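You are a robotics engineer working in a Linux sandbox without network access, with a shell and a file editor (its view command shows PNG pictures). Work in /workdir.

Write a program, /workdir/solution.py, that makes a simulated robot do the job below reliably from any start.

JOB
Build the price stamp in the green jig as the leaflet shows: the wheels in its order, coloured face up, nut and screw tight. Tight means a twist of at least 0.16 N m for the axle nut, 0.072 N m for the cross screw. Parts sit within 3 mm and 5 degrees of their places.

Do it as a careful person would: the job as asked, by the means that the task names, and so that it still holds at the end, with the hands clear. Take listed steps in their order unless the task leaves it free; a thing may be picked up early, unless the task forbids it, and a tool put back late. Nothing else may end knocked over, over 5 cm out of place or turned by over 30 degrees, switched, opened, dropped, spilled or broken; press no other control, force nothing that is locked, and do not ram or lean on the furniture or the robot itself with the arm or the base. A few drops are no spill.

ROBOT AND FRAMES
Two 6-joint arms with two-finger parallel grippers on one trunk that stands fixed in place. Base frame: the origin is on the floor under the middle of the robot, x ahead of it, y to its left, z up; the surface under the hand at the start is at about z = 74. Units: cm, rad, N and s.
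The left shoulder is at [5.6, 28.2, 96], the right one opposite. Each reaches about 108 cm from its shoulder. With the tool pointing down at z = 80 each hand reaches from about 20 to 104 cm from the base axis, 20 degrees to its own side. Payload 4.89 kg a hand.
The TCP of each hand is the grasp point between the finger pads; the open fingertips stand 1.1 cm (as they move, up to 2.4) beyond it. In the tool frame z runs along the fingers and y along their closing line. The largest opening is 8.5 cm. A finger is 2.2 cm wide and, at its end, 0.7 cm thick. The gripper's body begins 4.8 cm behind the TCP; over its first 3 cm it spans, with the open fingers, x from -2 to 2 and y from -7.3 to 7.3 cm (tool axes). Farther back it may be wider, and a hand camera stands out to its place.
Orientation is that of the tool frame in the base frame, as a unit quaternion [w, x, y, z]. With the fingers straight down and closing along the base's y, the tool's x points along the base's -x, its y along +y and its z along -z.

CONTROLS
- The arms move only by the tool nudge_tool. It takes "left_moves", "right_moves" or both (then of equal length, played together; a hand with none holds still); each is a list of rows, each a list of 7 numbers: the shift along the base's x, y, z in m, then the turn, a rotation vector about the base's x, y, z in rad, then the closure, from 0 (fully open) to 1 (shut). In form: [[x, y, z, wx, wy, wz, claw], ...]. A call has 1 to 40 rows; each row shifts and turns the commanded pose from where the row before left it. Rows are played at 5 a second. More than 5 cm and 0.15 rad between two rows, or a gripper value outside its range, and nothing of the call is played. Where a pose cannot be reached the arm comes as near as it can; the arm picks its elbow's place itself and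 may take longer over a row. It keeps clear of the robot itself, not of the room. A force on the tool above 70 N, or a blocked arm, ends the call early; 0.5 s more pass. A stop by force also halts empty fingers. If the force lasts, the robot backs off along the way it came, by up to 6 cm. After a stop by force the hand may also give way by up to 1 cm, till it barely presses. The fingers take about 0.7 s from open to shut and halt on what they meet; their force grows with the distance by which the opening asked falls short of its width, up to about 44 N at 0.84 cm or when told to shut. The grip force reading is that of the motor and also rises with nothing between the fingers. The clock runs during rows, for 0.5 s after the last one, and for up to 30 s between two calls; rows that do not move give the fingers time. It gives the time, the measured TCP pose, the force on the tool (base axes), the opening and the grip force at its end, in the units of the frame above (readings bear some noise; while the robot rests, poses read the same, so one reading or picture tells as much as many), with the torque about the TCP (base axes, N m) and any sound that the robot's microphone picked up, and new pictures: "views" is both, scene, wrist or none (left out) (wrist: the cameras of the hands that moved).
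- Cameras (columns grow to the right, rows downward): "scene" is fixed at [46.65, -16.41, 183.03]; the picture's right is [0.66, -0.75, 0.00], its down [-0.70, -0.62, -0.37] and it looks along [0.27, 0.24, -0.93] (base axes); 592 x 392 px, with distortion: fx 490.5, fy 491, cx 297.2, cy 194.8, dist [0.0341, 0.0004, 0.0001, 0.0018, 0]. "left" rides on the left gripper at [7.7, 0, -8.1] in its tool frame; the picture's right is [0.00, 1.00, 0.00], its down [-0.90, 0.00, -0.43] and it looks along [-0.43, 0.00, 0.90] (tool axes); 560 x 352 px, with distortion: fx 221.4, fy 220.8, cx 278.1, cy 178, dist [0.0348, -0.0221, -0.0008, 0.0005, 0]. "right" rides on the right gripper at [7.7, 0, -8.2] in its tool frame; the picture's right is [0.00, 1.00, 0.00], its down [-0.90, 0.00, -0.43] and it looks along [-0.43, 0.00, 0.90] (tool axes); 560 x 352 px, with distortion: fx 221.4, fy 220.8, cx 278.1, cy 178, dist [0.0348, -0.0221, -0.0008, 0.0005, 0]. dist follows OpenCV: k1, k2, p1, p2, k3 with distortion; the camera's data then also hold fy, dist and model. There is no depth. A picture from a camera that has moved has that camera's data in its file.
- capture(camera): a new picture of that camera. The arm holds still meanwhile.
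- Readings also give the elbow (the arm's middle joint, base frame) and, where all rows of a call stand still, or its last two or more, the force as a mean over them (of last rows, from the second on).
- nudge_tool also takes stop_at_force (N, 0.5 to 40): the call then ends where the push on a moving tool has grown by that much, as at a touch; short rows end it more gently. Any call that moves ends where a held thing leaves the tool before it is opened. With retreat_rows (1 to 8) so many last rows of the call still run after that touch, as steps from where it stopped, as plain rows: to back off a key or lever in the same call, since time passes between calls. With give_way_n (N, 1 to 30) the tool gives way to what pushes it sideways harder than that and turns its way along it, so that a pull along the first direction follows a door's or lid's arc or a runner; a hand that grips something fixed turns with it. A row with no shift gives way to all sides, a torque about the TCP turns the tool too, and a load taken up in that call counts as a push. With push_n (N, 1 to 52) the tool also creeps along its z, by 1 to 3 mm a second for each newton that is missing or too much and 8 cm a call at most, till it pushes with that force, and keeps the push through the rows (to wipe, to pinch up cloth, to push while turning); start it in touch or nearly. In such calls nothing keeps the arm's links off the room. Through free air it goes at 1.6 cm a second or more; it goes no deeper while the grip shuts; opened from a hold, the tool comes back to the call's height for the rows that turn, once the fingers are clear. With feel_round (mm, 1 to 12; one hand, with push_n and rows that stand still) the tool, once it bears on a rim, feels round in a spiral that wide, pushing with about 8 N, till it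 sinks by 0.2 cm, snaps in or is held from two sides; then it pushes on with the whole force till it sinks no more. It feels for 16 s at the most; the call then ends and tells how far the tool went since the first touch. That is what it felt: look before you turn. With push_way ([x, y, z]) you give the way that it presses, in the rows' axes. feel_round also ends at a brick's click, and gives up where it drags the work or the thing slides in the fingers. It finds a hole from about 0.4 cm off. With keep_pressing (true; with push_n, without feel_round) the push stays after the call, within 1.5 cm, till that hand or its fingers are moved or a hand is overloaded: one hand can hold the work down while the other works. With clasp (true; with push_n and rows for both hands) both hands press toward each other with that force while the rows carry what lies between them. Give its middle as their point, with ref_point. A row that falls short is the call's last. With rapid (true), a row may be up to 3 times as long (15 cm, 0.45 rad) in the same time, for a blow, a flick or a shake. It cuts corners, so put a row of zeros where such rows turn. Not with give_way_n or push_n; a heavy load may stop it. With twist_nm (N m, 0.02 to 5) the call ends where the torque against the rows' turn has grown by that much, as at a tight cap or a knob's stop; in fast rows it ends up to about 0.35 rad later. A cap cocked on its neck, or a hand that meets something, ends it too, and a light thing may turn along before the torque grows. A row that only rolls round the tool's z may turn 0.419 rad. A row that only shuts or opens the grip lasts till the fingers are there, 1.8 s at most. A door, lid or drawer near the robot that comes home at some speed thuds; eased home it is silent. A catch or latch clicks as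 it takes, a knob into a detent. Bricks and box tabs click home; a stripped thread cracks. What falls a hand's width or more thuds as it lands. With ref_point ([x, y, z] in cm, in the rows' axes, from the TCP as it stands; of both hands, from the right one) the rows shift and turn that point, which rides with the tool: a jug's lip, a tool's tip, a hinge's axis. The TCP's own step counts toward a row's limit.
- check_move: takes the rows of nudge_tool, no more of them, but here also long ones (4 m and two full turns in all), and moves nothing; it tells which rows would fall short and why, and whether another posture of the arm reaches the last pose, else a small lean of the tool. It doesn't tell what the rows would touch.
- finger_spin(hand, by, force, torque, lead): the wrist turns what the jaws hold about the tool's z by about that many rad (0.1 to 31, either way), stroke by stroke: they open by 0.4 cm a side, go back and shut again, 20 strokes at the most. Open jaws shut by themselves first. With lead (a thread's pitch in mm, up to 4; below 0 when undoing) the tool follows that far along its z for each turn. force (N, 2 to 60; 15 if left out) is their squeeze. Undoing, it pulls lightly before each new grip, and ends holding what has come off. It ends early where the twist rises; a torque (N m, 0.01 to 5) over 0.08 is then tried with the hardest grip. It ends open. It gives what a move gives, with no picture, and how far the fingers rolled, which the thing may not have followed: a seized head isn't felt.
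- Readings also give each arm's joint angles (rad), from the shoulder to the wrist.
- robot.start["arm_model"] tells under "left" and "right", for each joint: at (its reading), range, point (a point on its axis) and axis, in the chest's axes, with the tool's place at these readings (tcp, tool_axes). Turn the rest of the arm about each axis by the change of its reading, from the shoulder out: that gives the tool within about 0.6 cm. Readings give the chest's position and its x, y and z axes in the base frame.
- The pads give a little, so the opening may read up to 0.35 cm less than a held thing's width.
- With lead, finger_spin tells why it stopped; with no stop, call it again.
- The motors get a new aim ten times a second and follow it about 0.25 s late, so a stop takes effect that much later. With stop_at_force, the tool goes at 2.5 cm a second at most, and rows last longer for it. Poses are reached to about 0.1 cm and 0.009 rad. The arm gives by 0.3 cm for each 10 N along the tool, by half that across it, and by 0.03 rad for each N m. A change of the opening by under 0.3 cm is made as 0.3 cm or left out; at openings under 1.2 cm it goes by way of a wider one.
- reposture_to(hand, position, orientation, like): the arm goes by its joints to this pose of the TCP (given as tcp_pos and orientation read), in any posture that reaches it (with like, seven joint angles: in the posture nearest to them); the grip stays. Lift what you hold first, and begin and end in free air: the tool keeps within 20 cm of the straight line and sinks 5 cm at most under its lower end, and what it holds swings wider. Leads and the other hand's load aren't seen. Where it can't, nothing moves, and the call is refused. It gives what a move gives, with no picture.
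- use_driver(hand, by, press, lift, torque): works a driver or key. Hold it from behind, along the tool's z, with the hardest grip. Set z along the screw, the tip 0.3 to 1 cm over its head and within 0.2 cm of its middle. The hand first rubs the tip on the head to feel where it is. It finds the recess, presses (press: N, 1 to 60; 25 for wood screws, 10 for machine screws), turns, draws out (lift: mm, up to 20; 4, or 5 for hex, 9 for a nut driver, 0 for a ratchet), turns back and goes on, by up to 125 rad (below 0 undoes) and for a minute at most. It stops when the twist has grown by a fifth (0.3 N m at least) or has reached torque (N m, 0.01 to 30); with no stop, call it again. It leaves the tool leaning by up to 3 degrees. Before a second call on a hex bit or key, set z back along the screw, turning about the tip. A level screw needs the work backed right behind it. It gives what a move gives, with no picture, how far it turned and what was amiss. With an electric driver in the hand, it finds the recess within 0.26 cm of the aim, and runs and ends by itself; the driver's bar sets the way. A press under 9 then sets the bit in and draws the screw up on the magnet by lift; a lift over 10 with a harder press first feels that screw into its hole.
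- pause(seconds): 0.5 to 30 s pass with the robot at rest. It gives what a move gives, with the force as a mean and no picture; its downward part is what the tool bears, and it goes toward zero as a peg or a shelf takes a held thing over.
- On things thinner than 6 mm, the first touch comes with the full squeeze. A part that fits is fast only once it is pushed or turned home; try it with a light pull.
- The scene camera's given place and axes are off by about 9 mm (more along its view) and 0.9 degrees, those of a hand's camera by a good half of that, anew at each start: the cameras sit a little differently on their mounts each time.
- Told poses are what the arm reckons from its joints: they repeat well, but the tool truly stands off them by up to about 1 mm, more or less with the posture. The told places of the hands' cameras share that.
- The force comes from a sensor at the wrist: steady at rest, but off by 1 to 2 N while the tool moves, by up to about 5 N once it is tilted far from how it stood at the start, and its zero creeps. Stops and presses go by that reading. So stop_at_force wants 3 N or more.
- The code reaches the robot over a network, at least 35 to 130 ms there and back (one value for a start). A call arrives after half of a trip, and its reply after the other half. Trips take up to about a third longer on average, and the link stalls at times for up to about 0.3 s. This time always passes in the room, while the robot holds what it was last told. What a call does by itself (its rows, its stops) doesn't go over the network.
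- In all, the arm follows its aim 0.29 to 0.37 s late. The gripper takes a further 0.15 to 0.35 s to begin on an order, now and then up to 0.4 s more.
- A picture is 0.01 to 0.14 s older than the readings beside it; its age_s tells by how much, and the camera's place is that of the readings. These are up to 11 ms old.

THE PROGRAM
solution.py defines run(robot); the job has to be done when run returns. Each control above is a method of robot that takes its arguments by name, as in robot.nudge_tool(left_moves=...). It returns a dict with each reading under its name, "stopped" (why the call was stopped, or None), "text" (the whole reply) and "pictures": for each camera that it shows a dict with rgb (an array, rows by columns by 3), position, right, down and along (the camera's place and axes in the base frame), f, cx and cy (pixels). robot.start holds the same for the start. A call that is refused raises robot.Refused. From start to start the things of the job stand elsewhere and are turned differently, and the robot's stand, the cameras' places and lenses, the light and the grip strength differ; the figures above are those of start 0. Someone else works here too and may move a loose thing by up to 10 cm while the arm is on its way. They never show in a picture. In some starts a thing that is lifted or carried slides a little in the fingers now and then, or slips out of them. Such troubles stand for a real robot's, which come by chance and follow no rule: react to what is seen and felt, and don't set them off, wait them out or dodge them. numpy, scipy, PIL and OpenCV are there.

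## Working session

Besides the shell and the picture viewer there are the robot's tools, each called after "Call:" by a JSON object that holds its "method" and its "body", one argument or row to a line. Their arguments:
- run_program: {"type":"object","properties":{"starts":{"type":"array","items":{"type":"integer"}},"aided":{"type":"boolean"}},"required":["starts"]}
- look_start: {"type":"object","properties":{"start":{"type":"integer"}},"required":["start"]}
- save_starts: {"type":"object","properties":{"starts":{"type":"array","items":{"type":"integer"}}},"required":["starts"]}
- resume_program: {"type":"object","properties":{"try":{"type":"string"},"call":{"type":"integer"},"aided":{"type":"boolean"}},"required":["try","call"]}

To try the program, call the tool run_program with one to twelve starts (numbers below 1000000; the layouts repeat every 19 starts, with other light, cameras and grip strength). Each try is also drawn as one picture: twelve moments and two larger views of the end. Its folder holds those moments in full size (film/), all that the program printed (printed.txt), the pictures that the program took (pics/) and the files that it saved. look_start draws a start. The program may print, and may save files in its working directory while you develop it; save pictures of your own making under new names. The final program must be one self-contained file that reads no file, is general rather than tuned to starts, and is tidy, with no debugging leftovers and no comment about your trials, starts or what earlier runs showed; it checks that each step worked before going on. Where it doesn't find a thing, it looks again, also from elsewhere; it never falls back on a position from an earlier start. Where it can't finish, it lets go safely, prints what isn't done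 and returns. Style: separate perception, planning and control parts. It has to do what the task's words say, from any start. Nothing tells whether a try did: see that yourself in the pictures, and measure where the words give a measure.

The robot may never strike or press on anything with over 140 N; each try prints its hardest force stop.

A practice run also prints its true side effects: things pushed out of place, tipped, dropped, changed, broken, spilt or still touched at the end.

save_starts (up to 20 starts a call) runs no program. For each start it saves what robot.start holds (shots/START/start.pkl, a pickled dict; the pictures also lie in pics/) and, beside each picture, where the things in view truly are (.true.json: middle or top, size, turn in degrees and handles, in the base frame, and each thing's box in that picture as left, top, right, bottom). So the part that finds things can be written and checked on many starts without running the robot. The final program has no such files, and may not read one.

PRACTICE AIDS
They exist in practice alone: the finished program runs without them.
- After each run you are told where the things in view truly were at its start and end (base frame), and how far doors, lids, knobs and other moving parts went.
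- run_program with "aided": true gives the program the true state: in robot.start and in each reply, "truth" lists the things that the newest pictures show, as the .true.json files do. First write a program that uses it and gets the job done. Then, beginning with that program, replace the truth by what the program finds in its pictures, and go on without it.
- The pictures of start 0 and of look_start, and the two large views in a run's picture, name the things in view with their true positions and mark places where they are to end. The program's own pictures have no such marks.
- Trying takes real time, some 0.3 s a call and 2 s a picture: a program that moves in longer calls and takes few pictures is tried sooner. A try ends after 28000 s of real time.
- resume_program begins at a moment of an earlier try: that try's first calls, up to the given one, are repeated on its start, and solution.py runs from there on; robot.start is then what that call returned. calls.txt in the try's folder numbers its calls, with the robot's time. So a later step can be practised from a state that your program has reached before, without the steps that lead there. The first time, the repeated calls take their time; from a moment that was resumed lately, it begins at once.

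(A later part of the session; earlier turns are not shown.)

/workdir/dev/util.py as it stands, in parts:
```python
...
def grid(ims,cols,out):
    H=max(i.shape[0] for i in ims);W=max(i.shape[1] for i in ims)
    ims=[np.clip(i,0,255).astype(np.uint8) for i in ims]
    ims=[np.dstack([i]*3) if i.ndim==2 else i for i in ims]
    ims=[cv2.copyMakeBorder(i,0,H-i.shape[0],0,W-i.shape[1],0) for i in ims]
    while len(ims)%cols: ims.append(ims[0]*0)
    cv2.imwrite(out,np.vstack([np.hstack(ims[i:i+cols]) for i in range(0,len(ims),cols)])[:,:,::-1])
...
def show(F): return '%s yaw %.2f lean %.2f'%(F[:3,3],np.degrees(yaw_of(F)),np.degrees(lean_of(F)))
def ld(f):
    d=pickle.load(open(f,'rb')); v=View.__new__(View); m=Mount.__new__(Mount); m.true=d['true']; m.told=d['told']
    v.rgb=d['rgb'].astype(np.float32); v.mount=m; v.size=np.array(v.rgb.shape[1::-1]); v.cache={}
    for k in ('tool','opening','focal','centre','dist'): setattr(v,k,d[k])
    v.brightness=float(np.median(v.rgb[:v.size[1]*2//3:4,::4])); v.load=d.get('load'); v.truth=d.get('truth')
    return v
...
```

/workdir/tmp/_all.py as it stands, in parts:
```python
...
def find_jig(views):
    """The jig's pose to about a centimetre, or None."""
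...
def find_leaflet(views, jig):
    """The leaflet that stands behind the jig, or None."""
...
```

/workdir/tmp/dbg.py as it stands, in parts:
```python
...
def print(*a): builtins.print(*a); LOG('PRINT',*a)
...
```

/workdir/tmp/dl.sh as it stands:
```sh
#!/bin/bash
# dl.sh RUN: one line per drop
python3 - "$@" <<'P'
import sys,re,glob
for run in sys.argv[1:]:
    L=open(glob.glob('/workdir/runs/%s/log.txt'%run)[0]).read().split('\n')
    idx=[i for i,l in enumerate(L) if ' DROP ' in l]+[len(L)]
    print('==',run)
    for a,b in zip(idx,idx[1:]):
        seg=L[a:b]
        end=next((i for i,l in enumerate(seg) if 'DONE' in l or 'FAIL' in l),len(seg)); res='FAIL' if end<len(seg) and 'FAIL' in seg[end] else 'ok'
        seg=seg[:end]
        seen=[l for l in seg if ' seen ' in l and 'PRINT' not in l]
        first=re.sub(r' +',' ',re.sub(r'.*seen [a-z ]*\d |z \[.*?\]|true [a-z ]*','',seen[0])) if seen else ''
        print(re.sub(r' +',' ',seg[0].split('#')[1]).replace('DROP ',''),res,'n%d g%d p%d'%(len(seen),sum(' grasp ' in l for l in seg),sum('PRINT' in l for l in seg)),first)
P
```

Call:
{"method": "run_program", "body": {
  "starts": [12,13,14,15,16,17,18,0,1,2,3,4],
  "aided": true
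}}

```text
start 12: the program ran to its end; ended at 855 s after 357 calls; force stops 0; side effects: none; picture: runs/049_start12/film.png
truly, at the start (base frame, cm): axle plate middle [79.8, -11.0, 78.2], turned 10.0 degrees; handle block middle [70.6, -3.1, 76.5], turned 75.0 degrees; cover plate middle [69.3, -20.9, 75.5], turned -85.0 degrees; type wheel middle [106.3, 31.4, 74.4], turned -37.0 degrees; spacer middle [75.8, 37.7, 75.5], turned -91.0 degrees; type wheel middle [93.1, 45.2, 74.4], turned -168.0 degrees; spacer middle [75.7, 31.9, 75.5], turned -91.0 degrees; type wheel middle [68.9, 11.4, 74.4], turned -3.0 degrees; spacer middle [75.6, 26.1, 75.5], turned -91.0 degrees; type wheel middle [89.4, 33.9, 74.4], turned 69.0 degrees; spacer middle [75.5, 20.3, 75.5], turned -91.0 degrees; type wheel middle [87.9, 16.7, 74.4], turned 54.0 degrees; axle nut middle [93.8, -26.8, 74.7], turned -26.0 degrees; cross screw middle [79.8, -36.4, 74.9], turned -107.0 degrees; stubby screwdriver middle [70.3, -32.3, 76.1], turned -85.0 degrees; type wheel tray middle [68.0, 29.1, 74.8], turned -91.0 degrees
truly, at the end (base frame, cm): axle plate middle [86.1, 0.2, 75.7], turned -126.0 degrees; handle block middle [70.6, -3.1, 76.5], turned 75.0 degrees; cover plate middle [69.3, -20.9, 75.5], turned -85.0 degrees; type wheel middle [106.3, 31.4, 74.4], turned -37.0 degrees; spacer middle [75.7, 37.7, 75.5], turned -91.0 degrees; type wheel middle [93.1, 45.2, 74.4], turned -168.0 degrees; spacer middle [75.7, 31.9, 75.5], turned -91.0 degrees; type wheel middle [68.9, 11.4, 74.4], turned -3.0 degrees; spacer middle [75.6, 26.1, 75.5], turned -91.0 degrees; type wheel middle [89.4, 33.9, 74.4], turned 69.0 degrees; spacer middle [75.5, 20.3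, 75.5], turned -91.0 degrees; type wheel middle [88.4, 15.9, 74.4], turned 36.0 degrees; axle nut middle [93.8, -26.8, 74.7], turned -26.0 degrees; cross screw middle [79.8, -36.4, 74.9], turned -107.0 degrees; type wheel tray middle [68.0, 29.1, 74.8], turned -91.0 degrees; stubby screwdriver middle [70.3, -32.3, 76.1], turned -85.0 degrees
axle plate: it lies where no hand can take it; trying again
axle plate: it lies where no hand can take it; trying again
axle plate: it lies where no hand can take it; trying again
axle plate: it lies where no hand can take it; trying again
axle plate: it lies where no hand can take it; trying again
axle plate: it lies where no hand can take it; trying again
axle plate: it lies where no hand can take it; trying again
axle plate: it lies where no hand can take it; trying again
axle plate: it lies where no hand can take it; trying again
axle plate: it lies where no hand can take it; trying again
axle plate: it lies where no hand can take it; trying again
axle plate: it lies where no hand can take it; trying again
axle plate: it lies where no hand can take it; trying again
axle plate: it lies where no hand can take it; trying again
FAIL axle plate the axle plate could not be fitted
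The stamp is built.

start 13: the program ran to its end; ended at 49 s after 31 calls; force stops 0; side effects: none; picture: runs/049_start13/film.png
truly, at the start (base frame, cm): axle plate middle [52.0, -3.0, 78.2], turned -74.0 degrees; handle block middle [83.6, -33.5, 76.5], turned -152.0 degrees; cover plate middle [54.9, -20.6, 75.5], turned -75.0 degrees; type wheel middle [73.0, 12.8, 74.4], turned -12.0 degrees; spacer middle [73.4, 40.9, 75.5], turned -94.0 degrees; type wheel middle [55.5, 13.6, 74.4], turned 49.0 degrees; spacer middle [72.9, 35.1, 75.5], turned -94.0 degrees; type wheel middle [47.7, 43.1, 74.4], turned -52.0 degrees; spacer middle [72.5, 29.3, 75.5], turned -94.0 degrees; type wheel middle [72.3, -0.6, 74.4], turned -157.0 degrees; spacer middle [72.1, 23.6, 75.5], turned -94.0 degrees; type wheel middle [43.4, 10.3, 74.4], turned -134.0 degrees; axle nut middle [60.6, -22.8, 75.2], turned -1.0 degrees; cross screw middle [65.6, -12.6, 74.8], turned 66.0 degrees; type wheel tray middle [65.2, 32.8, 74.8], turned -94.0 degrees; stubby screwdriver middle [58.0, -31.7, 76.1], turned -75.0 degrees
truly, at the end (base frame, cm): axle plate middle [52.0, -3.0, 78.2], turned -74.0 degrees; handle block middle [83.6, -33.5, 76.5], turned -152.0 degrees; cover plate middle [54.9, -20.6, 75.5], turned -75.0 degrees; type wheel middle [73.0, 12.8, 74.4], turned -12.0 degrees; spacer middle [73.4, 40.9, 75.5], turned -94.0 degrees; type wheel middle [55.5, 13.6, 74.4], turned 49.0 degrees; spacer middle [72.9, 35.1, 75.5], turned -94.0 degrees; spacer middle [72.5, 29.3, 75.5], turned -94.0 degrees; type wheel middle [72.3, -0.6, 74.4], turned -157.0 degrees; spacer middle [72.1, 23.6, 75.5], turned -94.0 degrees; type wheel middle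 [43.4, 10.3, 74.4], turned -134.0 degrees; axle nut middle [60.6, -22.8, 75.2], turned -1.0 degrees; cross screw middle [65.6, -12.6, 74.8], turned 66.0 degrees; stubby screwdriver middle [58.0, -31.7, 76.1], turned -75.0 degrees; frame tray middle [62.9, -25.1, 75.1], turned -75.0 degrees; type wheel tray middle [65.2, 32.8, 74.8], turned -94.0 degrees
Stopped: the jig and its leaflet were not found. Not done: the whole stamp.

start 14: the program ran to its end; ended at 949 s after 383 calls; force stops 0; side effects: none; picture: runs/049_start14/film.png
truly, at the start (base frame, cm): axle plate middle [69.9, -29.6, 78.7], turned 66.0 degrees; handle block middle [70.7, -6.8, 76.5], turned -126.0 degrees; cover plate middle [62.3, -22.4, 75.5], turned -101.0 degrees; type wheel middle [65.2, 5.1, 74.4], turned 87.0 degrees; spacer middle [86.8, 31.6, 75.5], turned -89.0 degrees; type wheel middle [69.9, 44.4, 74.4], turned 145.0 degrees; spacer middle [86.9, 25.8, 75.5], turned -89.0 degrees; type wheel middle [105.0, 32.2, 74.4], turned 57.0 degrees; spacer middle [86.9, 20.0, 75.5], turned -89.0 degrees; type wheel middle [76.6, 13.2, 74.9], turned -32.0 degrees; spacer middle [87.0, 14.2, 75.5], turned -89.0 degrees; type wheel middle [61.4, 13.6, 74.4], turned 72.0 degrees; axle nut middle [78.1, -27.1, 75.2], turned -84.0 degrees; cross screw middle [63.3, -40.1, 74.9], turned -122.0 degrees; frame tray middle [67.5, -30.0, 75.1], turned -101.0 degrees; stubby screwdriver middle [60.2, -33.7, 76.1], turned -101.0 degrees
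truly, at the end (base frame, cm): axle plate middle [79.8, 1.2, 79.2], turned -90.0 degrees; handle block middle [79.8, -3.9, 78.5], turned -90.0 degrees; cover plate middle [62.3, -22.4, 75.5], turned -101.0 degrees; type wheel middle [77.8, 8.7, 76.0], turned -7.0 degrees; spacer middle [86.8, 31.6, 75.5], turned -89.0 degrees; type wheel middle [69.9, 44.4, 74.4], turned 145.0 degrees; spacer middle [86.9, 25.8, 75.5], turned -89.0 degrees; type wheel middle [105.0, 32.2, 74.4], turned 57.0 degrees; spacer middle [86.9, 20.0, 75.5], turned -89.0 degrees; type wheel middle [76.6, 13.2, 74.9], turned -32.0 degrees; spacer middle [87.0, 14.2, 75.5], turned -89.0 degrees; type wheel middle [61.4, 13.6, 74.4], turned 72.0 degrees; axle nut middle [78.1, -27.1, 75.2], turned -84.0 degrees; cross screw middle [63.3, -40.2, 74.8], turned -69.0 degrees; stubby screwdriver middle [60.2, -33.7, 76.1], turned -101.0 degrees; frame tray middle [67.5, -30.0, 75.1], turned -101.0 degrees
red wheel: it lies where no hand can take it; trying again
red wheel: it lies where no hand can take it; trying again
red wheel: it lies where no hand can take it; trying again
red wheel: it lies where no hand can take it; trying again
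red wheel: it lies where no hand can take it; trying again
red wheel: it lies where no hand can take it; trying again
red wheel: it lies where no hand can take it; trying again
red wheel: it lies where no hand can take it; trying again
red wheel: it lies where no hand can take it; trying again
red wheel: it lies where no hand can take it; trying again
red wheel: it lies where no hand can take it; trying again
red wheel: it lies where no hand can take it; trying again
red wheel: it lies where no hand can take it; trying again
FAIL red wheel the red wheel could not be fitted
The stamp is built.

start 15: the program ran to its end; ended at 1953 s after 935 calls; force stops 0; side effects: none; picture: runs/049_start15/film.png
truly, at the start (base frame, cm): axle plate middle [56.7, -19.0, 78.2], turned -85.0 degrees; handle block middle [92.0, -28.4, 76.5], turned 63.0 degrees; cover plate middle [67.3, -16.0, 75.5], turned -90.0 degrees; type wheel middle [66.1, 33.7, 74.9], turned 105.0 degrees; spacer middle [82.6, 37.5, 75.5], turned -90.0 degrees; type wheel middle [85.6, 44.2, 74.4], turned -95.0 degrees; spacer middle [82.6, 31.7, 75.5], turned -90.0 degrees; type wheel middle [55.5, 28.3, 74.4], turned 93.0 degrees; spacer middle [82.6, 25.9, 75.5], turned -90.0 degrees; type wheel middle [51.5, 18.0, 74.4], turned 125.0 degrees; spacer middle [82.7, 20.1, 75.5], turned -90.0 degrees; type wheel middle [66.5, 11.6, 74.4], turned -166.0 degrees; axle nut middle [84.3, 2.8, 74.7], turned -57.0 degrees; cross screw middle [67.8, 0.4, 74.4], turned -51.0 degrees; type wheel tray middle [75.0, 28.7, 74.8], turned -90.0 degrees; stubby screwdriver middle [67.3, -27.5, 76.1], turned -90.0 degrees
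truly, at the end (base frame, cm): axle plate middle [74.8, 6.2, 79.2], turned -90.0 degrees; handle block middle [74.8, 1.1, 78.5], turned -90.0 degrees; cover plate middle [67.3, -16.0, 75.5], turned -90.0 degrees; type wheel middle [74.8, 8.6, 75.8], turned -52.0 degrees; type wheel middle [85.6, 44.2, 74.4], turned -95.0 degrees; spacer middle [69.0, 13.1, 74.7], turned 141.0 degrees; type wheel middle [74.8, 8.5, 77.1], turned -28.0 degrees; spacer middle [22.7, 5.1, 4.8], turned 81.0 degrees; type wheel middle [51.5, 18.0, 74.4], turned 125.0 degrees; spacer middle [74.8, 5.6, 81.8], turned -177.0 degrees; type wheel middle [66.5, 11.6, 74.4], turned -166.0 degrees; axle nut middle [84.3, 2.8, 74.7], turned -57.0 degrees; cross screw middle [67.7, 0.3, 74.3], turned -104.0 degrees; stubby screwdriver middle [67.3, -27.5, 76.1], turned -90.0 degrees; letter s block middle [67.0, -52.9, 75.7], turned -94.0 degrees; frame tray middle [73.8, -22.5, 75.1], turned -90.0 degrees
blue wheel: it lies where no hand can take it; trying again
blue wheel: it lies where no hand can take it; trying again
blue wheel: it lies where no hand can take it; trying again
blue wheel: it lies where no hand can take it; trying again
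blue wheel: it lies where no hand can take it; trying again
blue wheel: it lies where no hand can take it; trying again
blue wheel: it lies where no hand can take it; trying again
blue wheel: it lies where no hand can take it; trying again
spacer: it lies where no hand can take it; trying again
spacer: it lies where no hand can take it; trying again
FAIL spacer the spacer could not be fitted
The stamp is built.

start 16: the program ran to its end; ended at 2029 s after 1073 calls; force stops 0; side effects: none; picture: runs/049_start16/film.png
truly, at the start (base frame, cm): axle plate middle [87.7, -28.0, 78.2], turned -86.0 degrees; handle block middle [60.7, -3.5, 76.5], turned -24.0 degrees; cover plate middle [63.8, -20.6, 75.5], turned -82.0 degrees; type wheel middle [51.9, 11.9, 74.4], turned -83.0 degrees; spacer middle [81.6, 40.4, 75.5], turned -88.0 degrees; type wheel middle [68.7, 22.8, 74.9], turned 81.0 degrees; spacer middle [81.8, 34.6, 75.5], turned -88.0 degrees; type wheel middle [57.0, 36.3, 74.4], turned -44.0 degrees; spacer middle [82.0, 28.8, 75.5], turned -88.0 degrees; type wheel middle [83.8, 12.9, 74.4], turned 62.0 degrees; spacer middle [82.3, 23.0, 75.5], turned -88.0 degrees; type wheel middle [97.1, 35.8, 74.4], turned -153.0 degrees; axle nut middle [84.8, -7.9, 74.7], turned 152.0 degrees; cross screw middle [67.4, -21.8, 74.9], turned 74.0 degrees; stubby screwdriver middle [65.3, -32.0, 76.1], turned -82.0 degrees; frame tray middle [71.1, -26.2, 75.1], turned -82.0 degrees
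truly, at the end (base frame, cm): axle plate middle [74.8, 6.2, 79.2], turned -90.0 degrees; handle block middle [74.9, 1.0, 78.5], turned -90.0 degrees; cover plate middle [63.8, -20.6, 75.5], turned -82.0 degrees; type wheel middle [74.8, 8.5, 75.8], turned -144.0 degrees; spacer middle [78.2, 14.5, 74.2], turned 141.0 degrees; type wheel middle [87.5, 1.1, 76.0], turned -38.0 degrees; spacer middle [74.9, 5.6, 81.8], turned -173.0 degrees; type wheel middle [74.8, 8.5, 77.1], turned -36.0 degrees; spacer middle [74.8, 8.5, 76.5], turned -175.0 degrees; type wheel middle [83.8, 13.0, 74.4], turned 62.0 degrees; spacer middle [80.1, 15.2, 74.4], turned 100.0 degrees; type wheel middle [97.1, 35.8, 74.4], turned -153.0 degrees; axle nut middle [84.8, -7.8, 74.7], turned 152.0 degrees; cross screw middle [67.4, -21.8, 74.8], turned 127.0 degrees; stubby screwdriver middle [65.3, -32.0, 76.1], turned -82.0 degrees; frame tray middle [71.1, -26.2, 75.1], turned -82.0 degrees
handle block: it would not go in; trying again
blue wheel: it slipped out of the fingers; trying again
spacer: it slipped out of the fingers; trying again
FAIL spacer the spacer could not be fitted
The stamp is built.

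start 17: the program ran to its end; ended at 1171 s after 561 calls; force stops 0; side effects: none; picture: runs/049_start17/film.png
truly, at the start (base frame, cm): axle plate middle [55.8, -24.2, 78.7], turned 119.0 degrees; handle block middle [69.8, -25.0, 76.7], turned -133.0 degrees; cover plate middle [47.2, -19.0, 75.5], turned -69.0 degrees; type wheel middle [60.3, 18.7, 74.9], turned 147.0 degrees; spacer middle [76.4, 34.2, 75.5], turned -90.0 degrees; type wheel middle [66.7, 43.0, 74.4], turned -179.0 degrees; spacer middle [76.4, 28.4, 75.5], turned -90.0 degrees; type wheel middle [77.9, -9.2, 74.4], turned -81.0 degrees; spacer middle [76.4, 22.6, 75.5], turned -90.0 degrees; type wheel middle [88.2, 37.1, 74.4], turned 30.0 degrees; spacer middle [76.4, 16.8, 75.5], turned -90.0 degrees; type wheel middle [39.6, 19.7, 74.4], turned 70.0 degrees; axle nut middle [59.5, -13.1, 75.2], turned -70.0 degrees; cross screw middle [77.1, -49.0, 74.3], turned -81.0 degrees; frame tray middle [55.6, -22.7, 75.1], turned -69.0 degrees; stubby screwdriver middle [51.4, -29.7, 76.1], turned -69.0 degrees
truly, at the end (base frame, cm): axle plate middle [69.8, 1.2, 79.2], turned -90.0 degrees; handle block middle [69.7, -4.0, 78.5], turned -92.0 degrees; cover plate middle [53.3, -2.0, 74.2], turned -119.0 degrees; type wheel middle [60.3, 18.7, 74.9], turned 147.0 degrees; spacer middle [76.4, 34.3, 75.5], turned -90.0 degrees; spacer middle [76.4, 28.4, 75.5], turned -90.0 degrees; type wheel middle [77.9, -9.2, 74.4], turned -81.0 degrees; spacer middle [76.4, 22.7, 75.5], turned -90.0 degrees; type wheel middle [88.2, 37.1, 74.4], turned 30.0 degrees; spacer middle [76.4, 16.9, 75.5], turned -90.0 degrees; type wheel middle [39.6, 19.7, 74.4], turned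 70.0 degrees; axle nut middle [52.6, -0.7, 75.8], turned -119.0 degrees; cross screw middle [77.1, -49.0, 74.3], turned -81.0 degrees; stubby screwdriver middle [51.4, -29.7, 76.1], turned -69.0 degrees; frame tray middle [55.6, -22.7, 75.1], turned -69.0 degrees; type wheel tray middle [68.8, 25.6, 74.8], turned -90.0 degrees
The stamp is built.

start 18: the program ran to its end; ended at 3049 s after 1356 calls; force stops 0; side effects: none; picture: runs/049_start18/film.png
truly, at the start (base frame, cm): axle plate middle [89.8, -29.0, 78.2], turned 129.0 degrees; handle block middle [80.8, -3.5, 76.9], turned 134.0 degrees; cover plate middle [67.3, -16.0, 75.5], turned -90.0 degrees; type wheel middle [54.4, 8.9, 74.4], turned 38.0 degrees; spacer middle [78.3, 42.4, 75.5], turned -96.0 degrees; type wheel middle [97.6, 38.4, 74.4], turned -126.0 degrees; spacer middle [77.7, 36.6, 75.5], turned -96.0 degrees; type wheel middle [83.6, 13.8, 74.4], turned 97.0 degrees; spacer middle [77.1, 30.9, 75.5], turned -96.0 degrees; type wheel middle [66.2, -2.1, 74.4], turned -153.0 degrees; spacer middle [76.4, 25.1, 75.5], turned -96.0 degrees; type wheel middle [64.3, 15.3, 74.4], turned 65.0 degrees; axle nut middle [55.9, 2.0, 74.7], turned -158.0 degrees; cross screw middle [84.9, -41.0, 74.4], turned 90.0 degrees; stubby screwdriver middle [67.3, -27.5, 76.1], turned -90.0 degrees; type wheel tray middle [69.8, 34.6, 74.8], turned -96.0 degrees
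truly, at the end (base frame, cm): axle plate middle [74.8, 6.2, 79.2], turned -90.0 degrees; handle block middle [75.0, 1.1, 78.5], turned -86.0 degrees; cover plate middle [76.7, -5.5, 77.0], turned -63.0 degrees; type wheel middle [54.4, 8.9, 74.4], turned 38.0 degrees; spacer middle [78.3, 42.4, 75.5], turned -96.0 degrees; type wheel middle [97.6, 38.4, 74.4], turned -126.0 degrees; spacer middle [77.7, 36.6, 75.5], turned -96.0 degrees; type wheel middle [83.6, 13.8, 74.4], turned 97.0 degrees; spacer middle [77.1, 30.9, 75.5], turned -96.0 degrees; type wheel middle [64.9, -2.7, 74.4], turned -151.0 degrees; spacer middle [76.4, 25.1, 75.5], turned -96.0 degrees; type wheel middle [64.1, 15.3, 74.4], turned 67.0 degrees; axle nut middle [87.8, 8.0, 75.5], turned 163.0 degrees; cross screw middle [84.9, -41.0, 74.4], turned 90.0 degrees; stubby screwdriver middle [67.3, -27.5, 76.1], turned -90.0 degrees; type wheel tray middle [69.8, 34.6, 74.8], turned -96.0 degrees
FAIL cover plate no cover plate was found
axle nut: it lies where no hand can take it; trying again
axle nut: it lies where no hand can take it; trying again
axle nut: it lies where no hand can take it; trying again
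axle nut: it lies where no hand can take it; trying again
axle nut: it is no longer where it was seen; trying again
axle nut: it is no longer where it was seen; trying again
axle nut: the fingers did not shut on the part as planned; trying again
axle nut: it lies where no hand can take it; trying again
axle nut: it lies where no hand can take it; trying again
FAIL axle nut the axle nut could not be fitted
The stamp is built.

start 0: the program ran to its end; ended at 1180 s after 550 calls; force stops 0; side effects: none; picture: runs/049_start0/film.png
truly, at the start (base frame, cm): axle plate middle [66.3, 1.4, 78.2], turned 71.0 degrees; handle block middle [78.2, -40.8, 76.5], turned 143.0 degrees; cover plate middle [72.3, -16.0, 75.5], turned -90.0 degrees; type wheel middle [54.4, 20.3, 74.4], turned -22.0 degrees; spacer middle [86.4, 39.2, 75.5], turned -90.0 degrees; type wheel middle [86.4, 13.9, 74.4], turned -33.0 degrees; spacer middle [86.4, 33.4, 75.5], turned -90.0 degrees; type wheel middle [64.8, 10.4, 74.4], turned -62.0 degrees; spacer middle [86.4, 27.6, 75.5], turned -90.0 degrees; type wheel middle [75.6, 25.6, 74.9], turned 166.0 degrees; spacer middle [86.4, 21.8, 75.5], turned -90.0 degrees; type wheel middle [77.1, 38.5, 74.9], turned -127.0 degrees; axle nut middle [98.8, -22.4, 74.7], turned 62.0 degrees; cross screw middle [78.6, -8.4, 74.3], turned -65.0 degrees; stubby screwdriver middle [72.3, -27.5, 76.1], turned -90.0 degrees; frame tray middle [78.8, -22.5, 75.1], turned -90.0 degrees
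truly, at the end (base frame, cm): axle plate middle [79.8, 6.2, 79.2], turned -90.0 degrees; handle block middle [79.9, 1.0, 78.5], turned -88.0 degrees; cover plate middle [66.0, -1.4, 74.2], turned -60.0 degrees; type wheel middle [54.4, 20.3, 74.4], turned -22.0 degrees; spacer middle [86.4, 39.2, 75.5], turned -90.0 degrees; type wheel middle [86.4, 13.9, 74.4], turned -33.0 degrees; spacer middle [86.4, 33.4, 75.5], turned -90.0 degrees; type wheel middle [64.8, 10.4, 74.4], turned -62.0 degrees; spacer middle [86.4, 27.6, 75.5], turned -90.0 degrees; type wheel middle [75.6, 25.6, 74.9], turned 166.0 degrees; spacer middle [86.4, 21.8, 75.5], turned -90.0 degrees; type wheel middle [77.1, 38.5, 74.9], turned -127.0 degrees; axle nut middle [60.7, 1.5, 74.7], turned -98.0 degrees; cross screw middle [78.6, -8.4, 74.3], turned -65.0 degrees; stubby screwdriver middle [72.3, -27.5, 76.1], turned -90.0 degrees
cover plate: it is no longer where it was seen; trying again
The stamp is built.

start 1: the program ran to its end; ended at 1335 s after 592 calls; force stops 0; side effects: none; picture: runs/049_start1/film.png
truly, at the start (base frame, cm): axle plate middle [74.8, -13.3, 78.7], turned -76.0 degrees; handle block middle [54.1, 2.8, 76.5], turned -123.0 degrees; cover plate middle [69.3, -8.6, 75.5], turned -91.0 degrees; type wheel middle [84.0, 12.5, 74.4], turned 117.0 degrees; spacer middle [81.4, 44.2, 75.5], turned -90.0 degrees; type wheel middle [100.1, 37.2, 74.4], turned 114.0 degrees; spacer middle [81.4, 38.4, 75.5], turned -90.0 degrees; type wheel middle [64.8, 12.6, 74.4], turned -137.0 degrees; spacer middle [81.4, 32.6, 75.5], turned -90.0 degrees; type wheel middle [66.5, 34.4, 74.9], turned -14.0 degrees; spacer middle [81.4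, 26.8, 75.5], turned -90.0 degrees; type wheel middle [80.2, 56.9, 74.4], turned -114.0 degrees; axle nut middle [80.3, -33.6, 74.7], turned -59.0 degrees; cross screw middle [59.2, -32.3, 74.3], turned 126.0 degrees; stubby screwdriver middle [69.1, -20.1, 76.1], turned -91.0 degrees; frame tray middle [75.7, -15.3, 75.1], turned -91.0 degrees
truly, at the end (base frame, cm): axle plate middle [74.8, 11.2, 79.2], turned -90.0 degrees; handle block middle [74.8, 6.1, 78.5], turned -91.0 degrees; cover plate middle [69.1, -8.5, 75.5], turned -93.0 degrees; type wheel middle [84.0, 12.5, 74.4], turned 117.0 degrees; spacer middle [81.4, 44.3, 75.5], turned -90.0 degrees; type wheel middle [100.1, 37.2, 74.4], turned 114.0 degrees; spacer middle [81.4, 38.5, 75.5], turned -90.0 degrees; type wheel middle [64.8, 12.6, 74.4], turned -137.0 degrees; spacer middle [81.4, 32.7, 75.5], turned -90.0 degrees; type wheel middle [66.5, 34.5, 74.9], turned -14.0 degrees; spacer middle [81.4, 26.9, 75.5], turned -90.0 degrees; type wheel middle [80.2, 56.9, 74.4], turned -114.0 degrees; axle nut middle [80.3, -33.6, 74.7], turned -59.0 degrees; cross screw middle [55.9, 1.5, 74.3], turned 58.0 degrees; letter s block middle [67.0, -47.9, 75.7], turned -94.0 degrees; stubby screwdriver middle [57.8, 7.7, 75.6], turned -31.0 degrees
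cross screw: it is no longer where it was seen; trying again
The stamp is built.

start 2: the program ran to its end; ended at 1197 s after 528 calls; force stops 0; side effects: none; picture: runs/049_start2/film.png
truly, at the start (base frame, cm): axle plate middle [65.0, -15.8, 78.7], turned -78.0 degrees; handle block middle [75.6, 14.8, 76.9], turned -148.0 degrees; cover plate middle [58.8, -16.8, 75.5], turned -78.0 degrees; type wheel middle [62.5, 33.2, 74.9], turned 91.0 degrees; spacer middle [76.4, 44.2, 75.5], turned -90.0 degrees; type wheel middle [44.2, 24.1, 74.4], turned 119.0 degrees; spacer middle [76.4, 38.4, 75.5], turned -90.0 degrees; type wheel middle [51.8, 14.4, 74.4], turned -161.0 degrees; spacer middle [76.4, 32.6, 75.5], turned -90.0 degrees; type wheel middle [60.3, 16.1, 74.4], turned -137.0 degrees; spacer middle [76.4, 26.8, 75.5], turned -90.0 degrees; type wheel middle [81.8, 56.7, 74.4], turned -13.0 degrees; axle nut middle [60.9, 1.8, 74.7], turned 110.0 degrees; cross screw middle [93.0, -16.5, 74.4], turned -12.0 degrees; stubby screwdriver middle [61.1, -28.1, 76.1], turned -78.0 degrees; frame tray middle [66.5, -21.8, 75.1], turned -78.0 degrees
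truly, at the end (base frame, cm): axle plate middle [69.8, 11.2, 79.2], turned -90.0 degrees; handle block middle [69.8, 6.0, 78.5], turned -90.0 degrees; cover plate middle [58.8, -16.8, 75.5], turned -78.0 degrees; type wheel middle [62.5, 33.2, 74.9], turned 91.0 degrees; spacer middle [76.4, 44.2, 75.5], turned -90.0 degrees; type wheel middle [44.2, 24.1, 74.4], turned 119.0 degrees; spacer middle [76.4, 38.4, 75.5], turned -90.0 degrees; type wheel middle [51.8, 14.4, 74.4], turned -161.0 degrees; spacer middle [76.4, 32.6, 75.5], turned -90.0 degrees; type wheel middle [56.8, 15.9, 74.4], turned -117.0 degrees; spacer middle [76.4, 26.8, 75.5], turned -90.0 degrees; type wheel middle [81.8, 56.7, 74.4], turned -13.0 degrees; axle nut middle [60.9, 1.8, 74.7], turned 110.0 degrees; cross screw middle [65.9, 16.1, 75.2], turned 72.0 degrees; letter s block middle [62.0, -47.9, 75.7], turned -94.0 degrees; frame tray middle [66.5, -21.8, 75.1], turned -78.0 degrees
axle plate: it has shifted in the fingers; trying again
FAIL cross screw no cross screw was found
The stamp is built.

start 3: the program ran to its end; ended at 981 s after 409 calls; force stops 0; side effects: none; picture: runs/049_start3/film.png
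truly, at the start (base frame, cm): axle plate middle [54.9, -10.2, 78.2], turned -164.0 degrees; handle block middle [73.6, -28.7, 77.0], turned -119.0 degrees; cover plate middle [63.5, -16.6, 75.5], turned -92.0 degrees; type wheel middle [86.1, 39.3, 74.4], turned -48.0 degrees; spacer middle [73.6, 44.0, 75.5], turned -89.0 degrees; type wheel middle [74.7, 20.1, 74.4], turned -73.0 degrees; spacer middle [73.7, 38.2, 75.5], turned -89.0 degrees; type wheel middle [51.7, -1.1, 74.4], turned 88.0 degrees; spacer middle [73.8, 32.4, 75.5], turned -89.0 degrees; type wheel middle [59.8, 1.5, 74.4], turned -148.0 degrees; spacer middle [73.9, 26.6, 75.5], turned -89.0 degrees; type wheel middle [52.4, 9.5, 74.4], turned -82.0 degrees; axle nut middle [65.9, -41.8, 74.7], turned -29.0 degrees; cross screw middle [67.1, -27.8, 74.8], turned -111.0 degrees; stubby screwdriver middle [63.1, -28.1, 76.1], turned -92.0 degrees; type wheel tray middle [66.2, 35.2, 74.8], turned -89.0 degrees
truly, at the end (base frame, cm): axle plate middle [69.8, 6.3, 79.2], turned -90.0 degrees; handle block middle [69.8, 1.1, 78.5], turned -89.0 degrees; cover plate middle [63.5, -16.6, 75.5], turned -92.0 degrees; type wheel middle [83.8, 6.7, 76.0], turned 1.0 degrees; spacer middle [73.6, 44.0, 75.5], turned -89.0 degrees; type wheel middle [74.7, 20.1, 74.4], turned -73.0 degrees; spacer middle [73.7, 38.2, 75.5], turned -89.0 degrees; type wheel middle [51.7, -1.1, 74.4], turned 88.0 degrees; spacer middle [73.8, 32.4, 75.5], turned -89.0 degrees; type wheel middle [59.8, 1.5, 74.4], turned -148.0 degrees; spacer middle [73.9, 26.6, 75.5], turned -89.0 degrees; type wheel middle [52.4, 9.5, 74.4], turned -82.0 degrees; axle nut middle [65.9, -41.8, 74.7], turned -29.0 degrees; cross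 screw middle [67.1, -27.8, 74.8], turned -111.0 degrees; stubby screwdriver middle [63.1, -28.1, 76.1], turned -92.0 degrees; type wheel tray middle [66.2, 35.2, 74.8], turned -89.0 degrees
red wheel: it lies where no hand can take it; trying again
red wheel: it lies where no hand can take it; trying again
red wheel: it lies where no hand can take it; trying again
red wheel: it lies where no hand can take it; trying again
red wheel: it lies where no hand can take it; trying again
red wheel: it lies where no hand can take it; trying again
red wheel: it lies where no hand can take it; trying again
red wheel: it lies where no hand can take it; trying again
red wheel: it lies where no hand can take it; trying again
red wheel: it lies where no hand can take it; trying again
red wheel: it lies where no hand can take it; trying again
red wheel: it lies where no hand can take it; trying again
red wheel: it lies where no hand can take it; trying again
red wheel: it lies where no hand can take it; trying again
FAIL red wheel the red wheel could not be fitted
The stamp is built.

start 4: the program ran to its end; ended at 1121 s after 461 calls; force stops 0; side effects: none; picture: runs/049_start4/film.png
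truly, at the start (base frame, cm): axle plate middle [83.4, -7.4, 78.2], turned -171.0 degrees; handle block middle [88.6, -41.4, 76.5], turned -157.0 degrees; cover plate middle [67.3, -16.0, 75.5], turned -90.0 degrees; type wheel middle [56.4, 2.5, 74.4], turned -20.0 degrees; spacer middle [81.4, 39.2, 75.5], turned -90.0 degrees; type wheel middle [60.0, 31.8, 74.4], turned -67.0 degrees; spacer middle [81.4, 33.4, 75.5], turned -90.0 degrees; type wheel middle [95.9, 39.6, 74.4], turned 175.0 degrees; spacer middle [81.4, 27.6, 75.5], turned -90.0 degrees; type wheel middle [82.8, 49.1, 74.4], turned -124.0 degrees; spacer middle [81.4, 21.8, 75.5], turned -90.0 degrees; type wheel middle [54.8, 38.3, 74.4], turned -83.0 degrees; axle nut middle [58.1, -11.2, 74.7], turned -156.0 degrees; cross screw middle [90.6, -24.9, 74.4], turned -159.0 degrees; stubby screwdriver middle [67.3, -27.5, 76.1], turned -90.0 degrees; type wheel tray middle [73.8, 30.5, 74.8], turned -90.0 degrees
truly, at the end (base frame, cm): axle plate middle [86.4, -7.1, 75.0], turned -169.0 degrees; handle block middle [88.6, -41.4, 76.5], turned -157.0 degrees; cover plate middle [67.3, -16.0, 75.5], turned -90.0 degrees; type wheel middle [56.4, 2.5, 74.4], turned -20.0 degrees; spacer middle [81.4, 39.2, 75.5], turned -90.0 degrees; type wheel middle [60.0, 31.8, 74.4], turned -67.0 degrees; spacer middle [81.4, 33.4, 75.5], turned -90.0 degrees; type wheel middle [95.9, 39.6, 74.4], turned 175.0 degrees; spacer middle [81.4, 27.6, 75.5], turned -90.0 degrees; type wheel middle [82.8, 49.1, 74.4], turned -124.0 degrees; spacer middle [81.4, 21.8, 75.5], turned -90.0 degrees; type wheel middle [54.8, 38.3, 74.4], turned -83.0 degrees; axle nut middle [58.1, -11.2, 74.7], turned -156.0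 degrees; cross screw middle [90.6, -24.9, 74.4], turned -159.0 degrees; stubby screwdriver middle [67.3, -27.5, 76.1], turned -90.0 degrees; letter s block middle [67.0, -52.9, 75.7], turned -94.0 degrees
axle plate: it lies where no hand can take it; trying again
axle plate: it lies where no hand can take it; trying again
axle plate: it lies where no hand can take it; trying again
FAIL axle plate no axle plate was found
The stamp is built.
```

```bash
cd /workdir; export OMP_NUM_THREADS=1 OPENBLAS_NUM_THREADS=1; ls runs/049_start13 | head -30; cat > tmp/t98.py <<'E'
exec(open('/workdir/dev/util.py').read())
fs=sorted(glob.glob('/workdir/runs/049_start13/w*.pkl')); vs=[ld(f) for f in fs]
grid([cv2.resize((v.rgb*140/v.brightness)[::-1,::-1],None,fx=.6,fy=.6,interpolation=cv2.INTER_AREA) for v in vs],4,'/workdir/tmp/a.png')
for n in (4,8,12):
    j=find_jig(vs[:n]); print(n,None if j is None else show(j))
    if j is not None: l=find_leaflet(vs[:n][1::2],j); print(None if l is None else show(l))
E
python3 tmp/t98.py; tmp/dl.sh 049_start{12,14,15,16,17,18,0,1,2,3,4} | cut -c1-165
```

```text
calls.txt
film
film.png
log.txt
pics
printed.txt
solution.py
w0003.pkl
w0005.pkl
w0008.pkl
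w0010.pkl
w0013.pkl
w0015.pkl
w0018.pkl
w0020.pkl
w0023.pkl
w0025.pkl
w0028.pkl
w0030.pkl
4 [64.459  8.425 74.   ] yaw -89.68 lean 0.00
None
8 [64.459  8.425 74.   ] yaw -89.68 lean 0.00
None
12 [64.459  8.425 74.   ] yaw -89.68 lean 0.00
None
== 049_start12
115 axle plate [-5.93 2.18 15.17] ok n9 g3 p0 [77.94 10.8 73.6 ] y3.7 l13.7 s0.51 [124, 126] | [75.5, 20.3, 75.5] y-91.0 l0
209 axle plate hover [2.25 0.06 8.06] ok n1 g1 p0 [80.17 8.91 75.19] y-91.8 l0.0 s0.82 [218, 220] | [80.1, 6.6, 79.5] y-92.0 l0
232 axle plate [ 3.07 -0.38 15.23] FAIL n29 g0 p14 [100.18 -3.69 74. ] y139.6 l0.0 s0.00 [241, 244] | [105.3, 2.5, 87.3] y-90.0 l0
== 049_start14
153 red wheel hover [ 3.07 -0.09 10.54] ok n2 g1 p0 [82.13 2.95 76.4 ] y62.0 l92.4 s0.40 [162, 164] | [79.8, 1.2, 79.2] y-90.0 l0
177 red wheel [12.29 -0.43 11.48] ok n5 g3 p0 [ 79.56 -14.67 74.78] y3.7 l179.7 s0.98 [186, 188] | [79.6, -14.7, 74.4] y-176.0 l180
254 red wheel [-4.53 -3.34 11.46] FAIL n28 g1 p13 [77.71 8.32 75.9 ] y-5.3 l89.7 s0.72 [263, 265] | [77.8, 8.7, 76.0] y-7.0 l90
== 049_start15
156 red wheel hover [ 3.03 0.12 10.49] ok n4 g1 p0 [ 67.42 -23.8 75.61] y-39.5 l92.6 s0.25 [166, 168] | [67.3, -27.5, 76.1] y-90.0 l0
242 red wheel [ 6.06 -2.24 11.42] ok n2 g2 p0 [65.58 3.11 74. ] y4.5 l0.0 s0.74 [251, 253] | [65.6, 3.2, 74.4] y-174.0 l0
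279 red wheel hover [ 3. 0.14 10.56] ok n1 g1 p0 [74.86 5.5 81.5 ] y-118.6 l0.0 s0.74 [288, 290] | [74.9, 5.5, 82.0] y134.0 l0
363 spacer [13.72 1.59 11.48] ok n1 g1 p0 [82.53 31.7 75.3 ] y21.9 l0.0 s0.88 [372, 374] | [82.6, 31.7, 75.5] y-90.0 l0
386 spacer [-2.76 1.49 11.51] ok n1 g1 p0 [76.23 -7.74 74. ] y9.9 l0.0 s0.89 [395, 397] | [76.3, -7.8, 74.2] y132.0 l180
436 blue wheel [ 8.05 -1.04 11.49] ok n3 g3 p0 [ 64.87 -10.96 74.62] y34.0 l9.2 s0.80 [446, 448] | [64.9, -11.0, 75.3] y-3.0 l10
495 blue wheel [-3.81 -1.01 11.47] ok n21 g3 p8 [73.66 14.39 75.87] y-13.0 l89.7 s0.69 [503, 505] | [73.8, 14.8, 76.0] y167.0 l90
624 blue wheel [15.83 -5.12 11.4 ] ok n1 g1 p0 [69.55 -7.28 74. ] y33.6 l0.0 s0.93 [633, 635] | [69.6, -7.3, 74.4] y-39.0 l0
687 spacer [ 0.26 -4.45 11.49] ok n1 g1 p0 [76.73 14.02 74. ] y30.9 l0.0 s0.81 [696, 698] | [76.8, 14.0, 74.2] y117.0 l0
710 spacer [-4.35 -6.05 11.16] ok n1 g1 p0 [83.26 20.05 75.3 ] y44.7 l0.0 s0.85 [719, 721] | [83.3, 20.0, 75.5] y-88.0 l0
732 spacer hover [ 2.96 -0. 10.29] FAIL n14 g12 p2 [68.91 13.07 74.46] y46.6 l25.3 s0.74 [741, 743] | [69.0, 13.1, 74.7] y141.0 l23
== 049_start16
413 red wheel [-3.66 -3.84 11.44] ok n5 g3 p0 [66.27 15.56 74.74] y0.8 l177.8 s0.91 [422, 424] | [66.2, 15.6, 74.4] y1.0 l180
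487 red wheel [14.37 3.87 11.42] ok n1 g1 p0 [ 84.34 -10.01 74.85] y54.6 l27.9 s0.73 [496, 498] | [84.3, -10.2, 75.3] y-81.0 l28
508 red wheel [13.99 2.8 11.5 ] ok n1 g1 p0 [ 74.22 -15.77 74.5 ] y4.8 l0.0 s0.90 [517, 519] | [74.1, -15.8, 74.9] y41.0 l0
562 spacer [ 4.65 -2.19 11.47] ok n1 g1 p0 [68.04 3.86 73.86] y23.6 l1.0 s0.89 [571, 573] | [68.0, 3.9, 74.2] y2.0 l180
585 spacer [ 3.1 -6.03 11.23] ok n1 g1 p0 [82.02 28.82 75.3 ] y12.2 l0.0 s0.86 [594, 596] | [82.0, 28.8, 75.5] y-88.0 l0
686 blue wheel [-5.57 3.75 11.45] ok n1 g1 p0 [79.06 14.29 74.38] y8.2 l16.1 s0.76 [695, 697] | [79.0, 14.4, 75.0] y80.0 l15
709 blue wheel hover [ 2.87 0.05 10.47] ok n1 g1 p0 [61.96 25.88 74.54] y27.7 l20.0 s0.84 [718, 720] | [61.8, 25.8, 75.1] y-83.0 l18
730 blue wheel [13.49 2.63 11.43] ok n1 g1 p0 [75.7 -7.74 74. ] y-3.0 l0.0 s0.77 [739, 741] | [75.7, -7.8, 74.4] y-39.0 l0
784 spacer [-4.87 1.92 11.21] ok n2 g2 p1 [76.79 16.95 74. ] y48.8 l0.0 s0.85 [793, 795] | [76.8, 16.9, 74.2] y167.0 l180
830 spacer hover [ 2.88 0.09 10.3 ] ok n1 g1 p0 [81.52 40.41 75.3 ] y44.3 l0.0 s0.88 [839, 841] | [81.6, 40.4, 75.5] y-88.0 l0
853 spacer [-5.64 3.8 11.39] FAIL n14 g14 p0 [78.5 14.36 74. ] y-41.1 l0.0 s0.69 [862, 864] | [78.5, 14.3, 74.2] y139.0 l0
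== 049_start17
176 cover plate hover [ 2.13 -3.43 10.44] ok n2 g2 p0 [62.84 3.9 74. ] y-87.6 l0.0 s0.86 [185, 187] | [63.0, 1.5, 74.2] y-88.0 l0
216 cover plate hover [ 2.2 -3.46 10.49] ok n2 g2 p0 [63.64 3.6 74. ] y-86.5 l0.0 s0.86 [225, 227] | [63.8, 1.2, 74.2] y-87.0 l0
259 cover plate hover [ 2.24 -3.41 10.47] ok n2 g2 p0 [63.94 3.92 74. ] y-110.6 l0.0 s0.86 [268, 270] | [63.2, 1.7, 74.2] y-110.0 l0
301 cover plate [-4.7 -4.94 11.19] ok n2 g2 p0 [67.87 8.51 74.61] y-173.8 l24.0 s0.78 [309, 311] | [65.6, 8.4, 74.8] y-174.0 l25
342 cover plate [-2.85 -2.97 11.15] ok n2 g2 p0 [67.85 9.94 74.61] y-150.0 l22.8 s0.82 [351, 353] | [65.8, 8.9, 74.8] y-150.0 l23
399 axle nut [-0.91 0.96 11.69] ok n3 g2 p0 [75.97 11.17 75.72] y122.1 l155.4 s0.88 [409, 411] | [75.9, 11.5, 75.2] y-54.0 l155
449 axle nut [-4.74 -5.71 11.7 ] ok n1 g1 p0 [64.06 8.22 74. ] y-68.4 l0.0 s0.89 [458, 460] | [64.1, 8.2, 74.7] y-51.0 l0
472 axle nut [ 6.25 3.31 11.7 ] ok n4 g2 p0 [ 74.2 -12.23 75.27] y-44.2 l179.0 s0.90 [482, 484] | [74.2, -12.3, 74.7] y-97.0 l180
528 axle nut [-4.06 -0.52 11.74] ok n2 g1 p0 [69.28 14.36 76. ] y29.3 l170.0 s0.85 [538, 540] | [69.3, 14.3, 75.5] y-156.0 l168
== 049_start18
172 cover plate [ 8.66 -5.9 11.36] ok n2 g2 p0 [67.8 2.03 74.3 ] y-90.7 l11.5 s0.78 [181, 183] | [67.8, -0.2, 74.9] y-91.0 l12
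215 cover plate [11. -5.88 11.17] ok n2 g2 p0 [68.93 -1.04 74. ] y-91.3 l0.0 s0.90 [224, 226] | [68.9, -3.4, 74.2] y-91.0 l0
258 cover plate hover [ 2.19 -3.46 10.46] ok n1 g1 p0 [64.81 7.03 74. ] y-85.4 l0.0 s0.84 [267, 269] | [65.0, 4.7, 74.2] y-85.0 l180
280 cover plate [12.56 -2.91 11.19] FAIL n21 g0 p0 [ 67.31 -28.28 74.5 ] y88.2 l0.0 s0.33 [289, 291] | [67.3, -27.5, 76.1] y-90.0 l0
468 axle nut [12.55 -2.37 11.72] ok n18 g4 p0 [64.74 -2.26 74.5 ] y16.1 l0.0 s0.48 [477, 479] | [65.1, -2.4, 74.4] y-149.0 l0
609 axle nut hover [-0.17 3.09 10.74] FAIL n131 g8 p9 [64.08 15.45 74. ] y11.8 l0.0 s0.47 [619, 621] | [64.3, 15.3, 74.4] y65.0 l0
== 049_start0
152 cover plate [ 1.93 -5.86 11.21] ok n2 g2 p0 [73.93 8.85 74. ] y-94.2 l0.0 s0.91 [161, 163] | [73.8, 6.6, 74.2] y-94.0 l0
195 cover plate hover [ 2.33 -3.49 10.44] ok n4 g3 p1 [74.22 8.01 74.48] y-89.7 l20.0 s0.99 [204, 206] | [74.2, 5.7, 74.7] y-90.0 l20
257 cover plate [-4.92 -5.56 11.18] ok n2 g2 p0 [73.66 15.24 74. ] y-98.8 l0.0 s0.98 [266, 268] | [73.3, 12.9, 74.2] y-99.0 l0
302 cover plate [-3.6 -4.14 11.22] ok n1 g1 p0 [72.18 13.8 74. ] y-128.0 l0.0 s0.90 [311, 313] | [70.8, 12.0, 74.2] y-128.0 l0
325 cover plate [ 6.77 -2.33 11.19] ok n1 g1 p0 [ 61.92 -11.85 74.22] y19.6 l7.9 s0.89 [335, 337] | [64.1, -11.1, 74.7] y20.0 l172
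393 axle nut hover [-0.09 2.98 10.73] ok n1 g1 p0 [89.37 8.41 74. ] y50.7 l0.0 s0.92 [402, 404] | [89.4, 8.4, 74.7] y-15.0 l0
416 axle nut [ 0.12 -4.96 11.62] ok n3 g2 p0 [73.21 4.87 75.29] y46.4 l178.8 s0.95 [425, 427] | [73.2, 4.8, 74.7] y24.0 l180
466 axle nut [12.29 -4.66 11.7 ] ok n4 g2 p0 [63.37 -3.63 75.26] y71.7 l179.4 s0.97 [475, 477] | [63.3, -3.6, 74.7] y161.0 l180
516 axle nut [ 2.11 -0.74 11.73] ok n2 g1 p0 [66.99 2.66 75.55] y94.4 l170.8 s0.91 [525, 527] | [66.9, 2.5, 74.9] y-179.0 l171
== 049_start1
184 screwdriver [-0.88 -0.33 12.65] ok n2 g2 p0 [69.82 21.88 74. ] y-58.8 l2.4 s0.63 [192, 194] | [69.6, 21.6, 75.3] y127.0 l114
229 screwdriver [ 8.6 -1.45 12.72] ok n2 g2 p0 [69.82 -0.94 74. ] y175.5 l0.1 s0.73 [238, 240] | [69.7, -1.2, 75.2] y-8.0 l149
274 screwdriver [-0.73 -0.15 12.7 ] ok n1 g1 p0 [56.47 15.77 74. ] y-62.8 l0.2 s0.62 [282, 284] | [56.3, 15.8, 75.6] y117.0 l0
347 cross screw [14.41 -3.52 11.46] ok n2 g2 p0 [66.25 0.53 74. ] y19.0 l0.0 s0.70 [357, 360] | [66.3, 0.6, 74.3] y-73.0 l80
396 cross screw [-2.17 -0.31 11.44] ok n4 g3 p1 [76.97 19.28 74. ] y46.0 l0.0 s0.62 [404, 407] | [77.1, 19.2, 74.3] y-12.0 l80
462 cross screw [10.45 -5.01 11.42] ok n2 g2 p0 [67.33 2.35 74. ] y27.0 l0.0 s0.58 [472, 475] | [67.4, 2.4, 74.3] y109.0 l80
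510 cross screw [-4.72 -4.8 11.44] ok n3 g2 p0 [69.18 17.8 75.14] y-130.4 l96.8 s0.49 [519, 521] | [69.9, 17.3, 74.3] y65.0 l80
563 cross screw [-3.01 -3.67 11.52] ok n1 g1 p0 [68.35 15.99 74. ] y-169.0 l0.0 s0.63 [572, 575] | [68.4, 16.0, 74.3] y100.0 l80
== 049_start2
201 screwdriver [ 5.17 0.45 12.71] ok n1 g1 p0 [70.89 8.34 81.5 ] y126.3 l0.4 s0.78 [209, 211] | [70.9, 8.3, 83.2] y-53.0 l0
224 screwdriver [-1.38 -4.89 12.76] ok n2 g2 p0 [64.58 15.84 74.5 ] y49.4 l12.0 s0.73 [232, 234] | [64.2, 15.6, 76.2] y-133.0 l36
269 screwdriver [ 1.5 0.74 12.72] ok n1 g1 p0 [68.66 12.26 75.18] y-176.3 l8.2 s0.73 [277, 279] | [68.4, 12.1, 77.0] y2.0 l22
360 cross screw [-5.17 -2.66 11.48] FAIL n14 g0 p0 [52.29 5.71 76. ] y71.4 l105.5 s0.27 [369, 372] | [50.8, 5.3, 75.6] y-3.0 l22
== 049_start3
153 red wheel [ 0.38 0.75 11.49] ok n5 g3 p0 [83.05 16.21 74.8 ] y169.4 l177.9 s0.82 [162, 164] | [83.1, 16.2, 74.4] y27.0 l180
232 red wheel [-6.07 -2.37 11.4 ] ok n1 g1 p0 [67.49 14.88 73.77] y69.2 l3.1 s0.74 [240, 242] | [67.5, 15.0, 74.4] y-2.0 l0
251 red wheel hover [ 2.92 0. 10.51] FAIL n32 g0 p14 [83.8 6.26 75.86] y178.1 l89.9 s0.56 [260, 262] | [83.8, 6.7, 76.0] y1.0 l90
== 049_start4
94 axle plate [10.67 0.7 15.29] ok n9 g3 p0 [ 67.3 -13.75 75.26] y-90.0 l0.0 s0.47 [103, 105] | [67.3, -16.0, 75.5] y-90.0 l0
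184 axle plate hover [2.33 0.05 8.03] ok n1 g1 p0 [74.75 8.75 75.19] y-89.5 l0.0 s0.80 [193, 195] | [74.6, 6.5, 79.5] y-90.0 l0
207 axle plate [11.71 3.01 15.26] FAIL n37 g0 p3 [ 67.31 -13.76 75.26] y-90.0 l0.0 s0.51 [219, 221] | [67.3, -16.0, 75.5] y-90.0 l0
```

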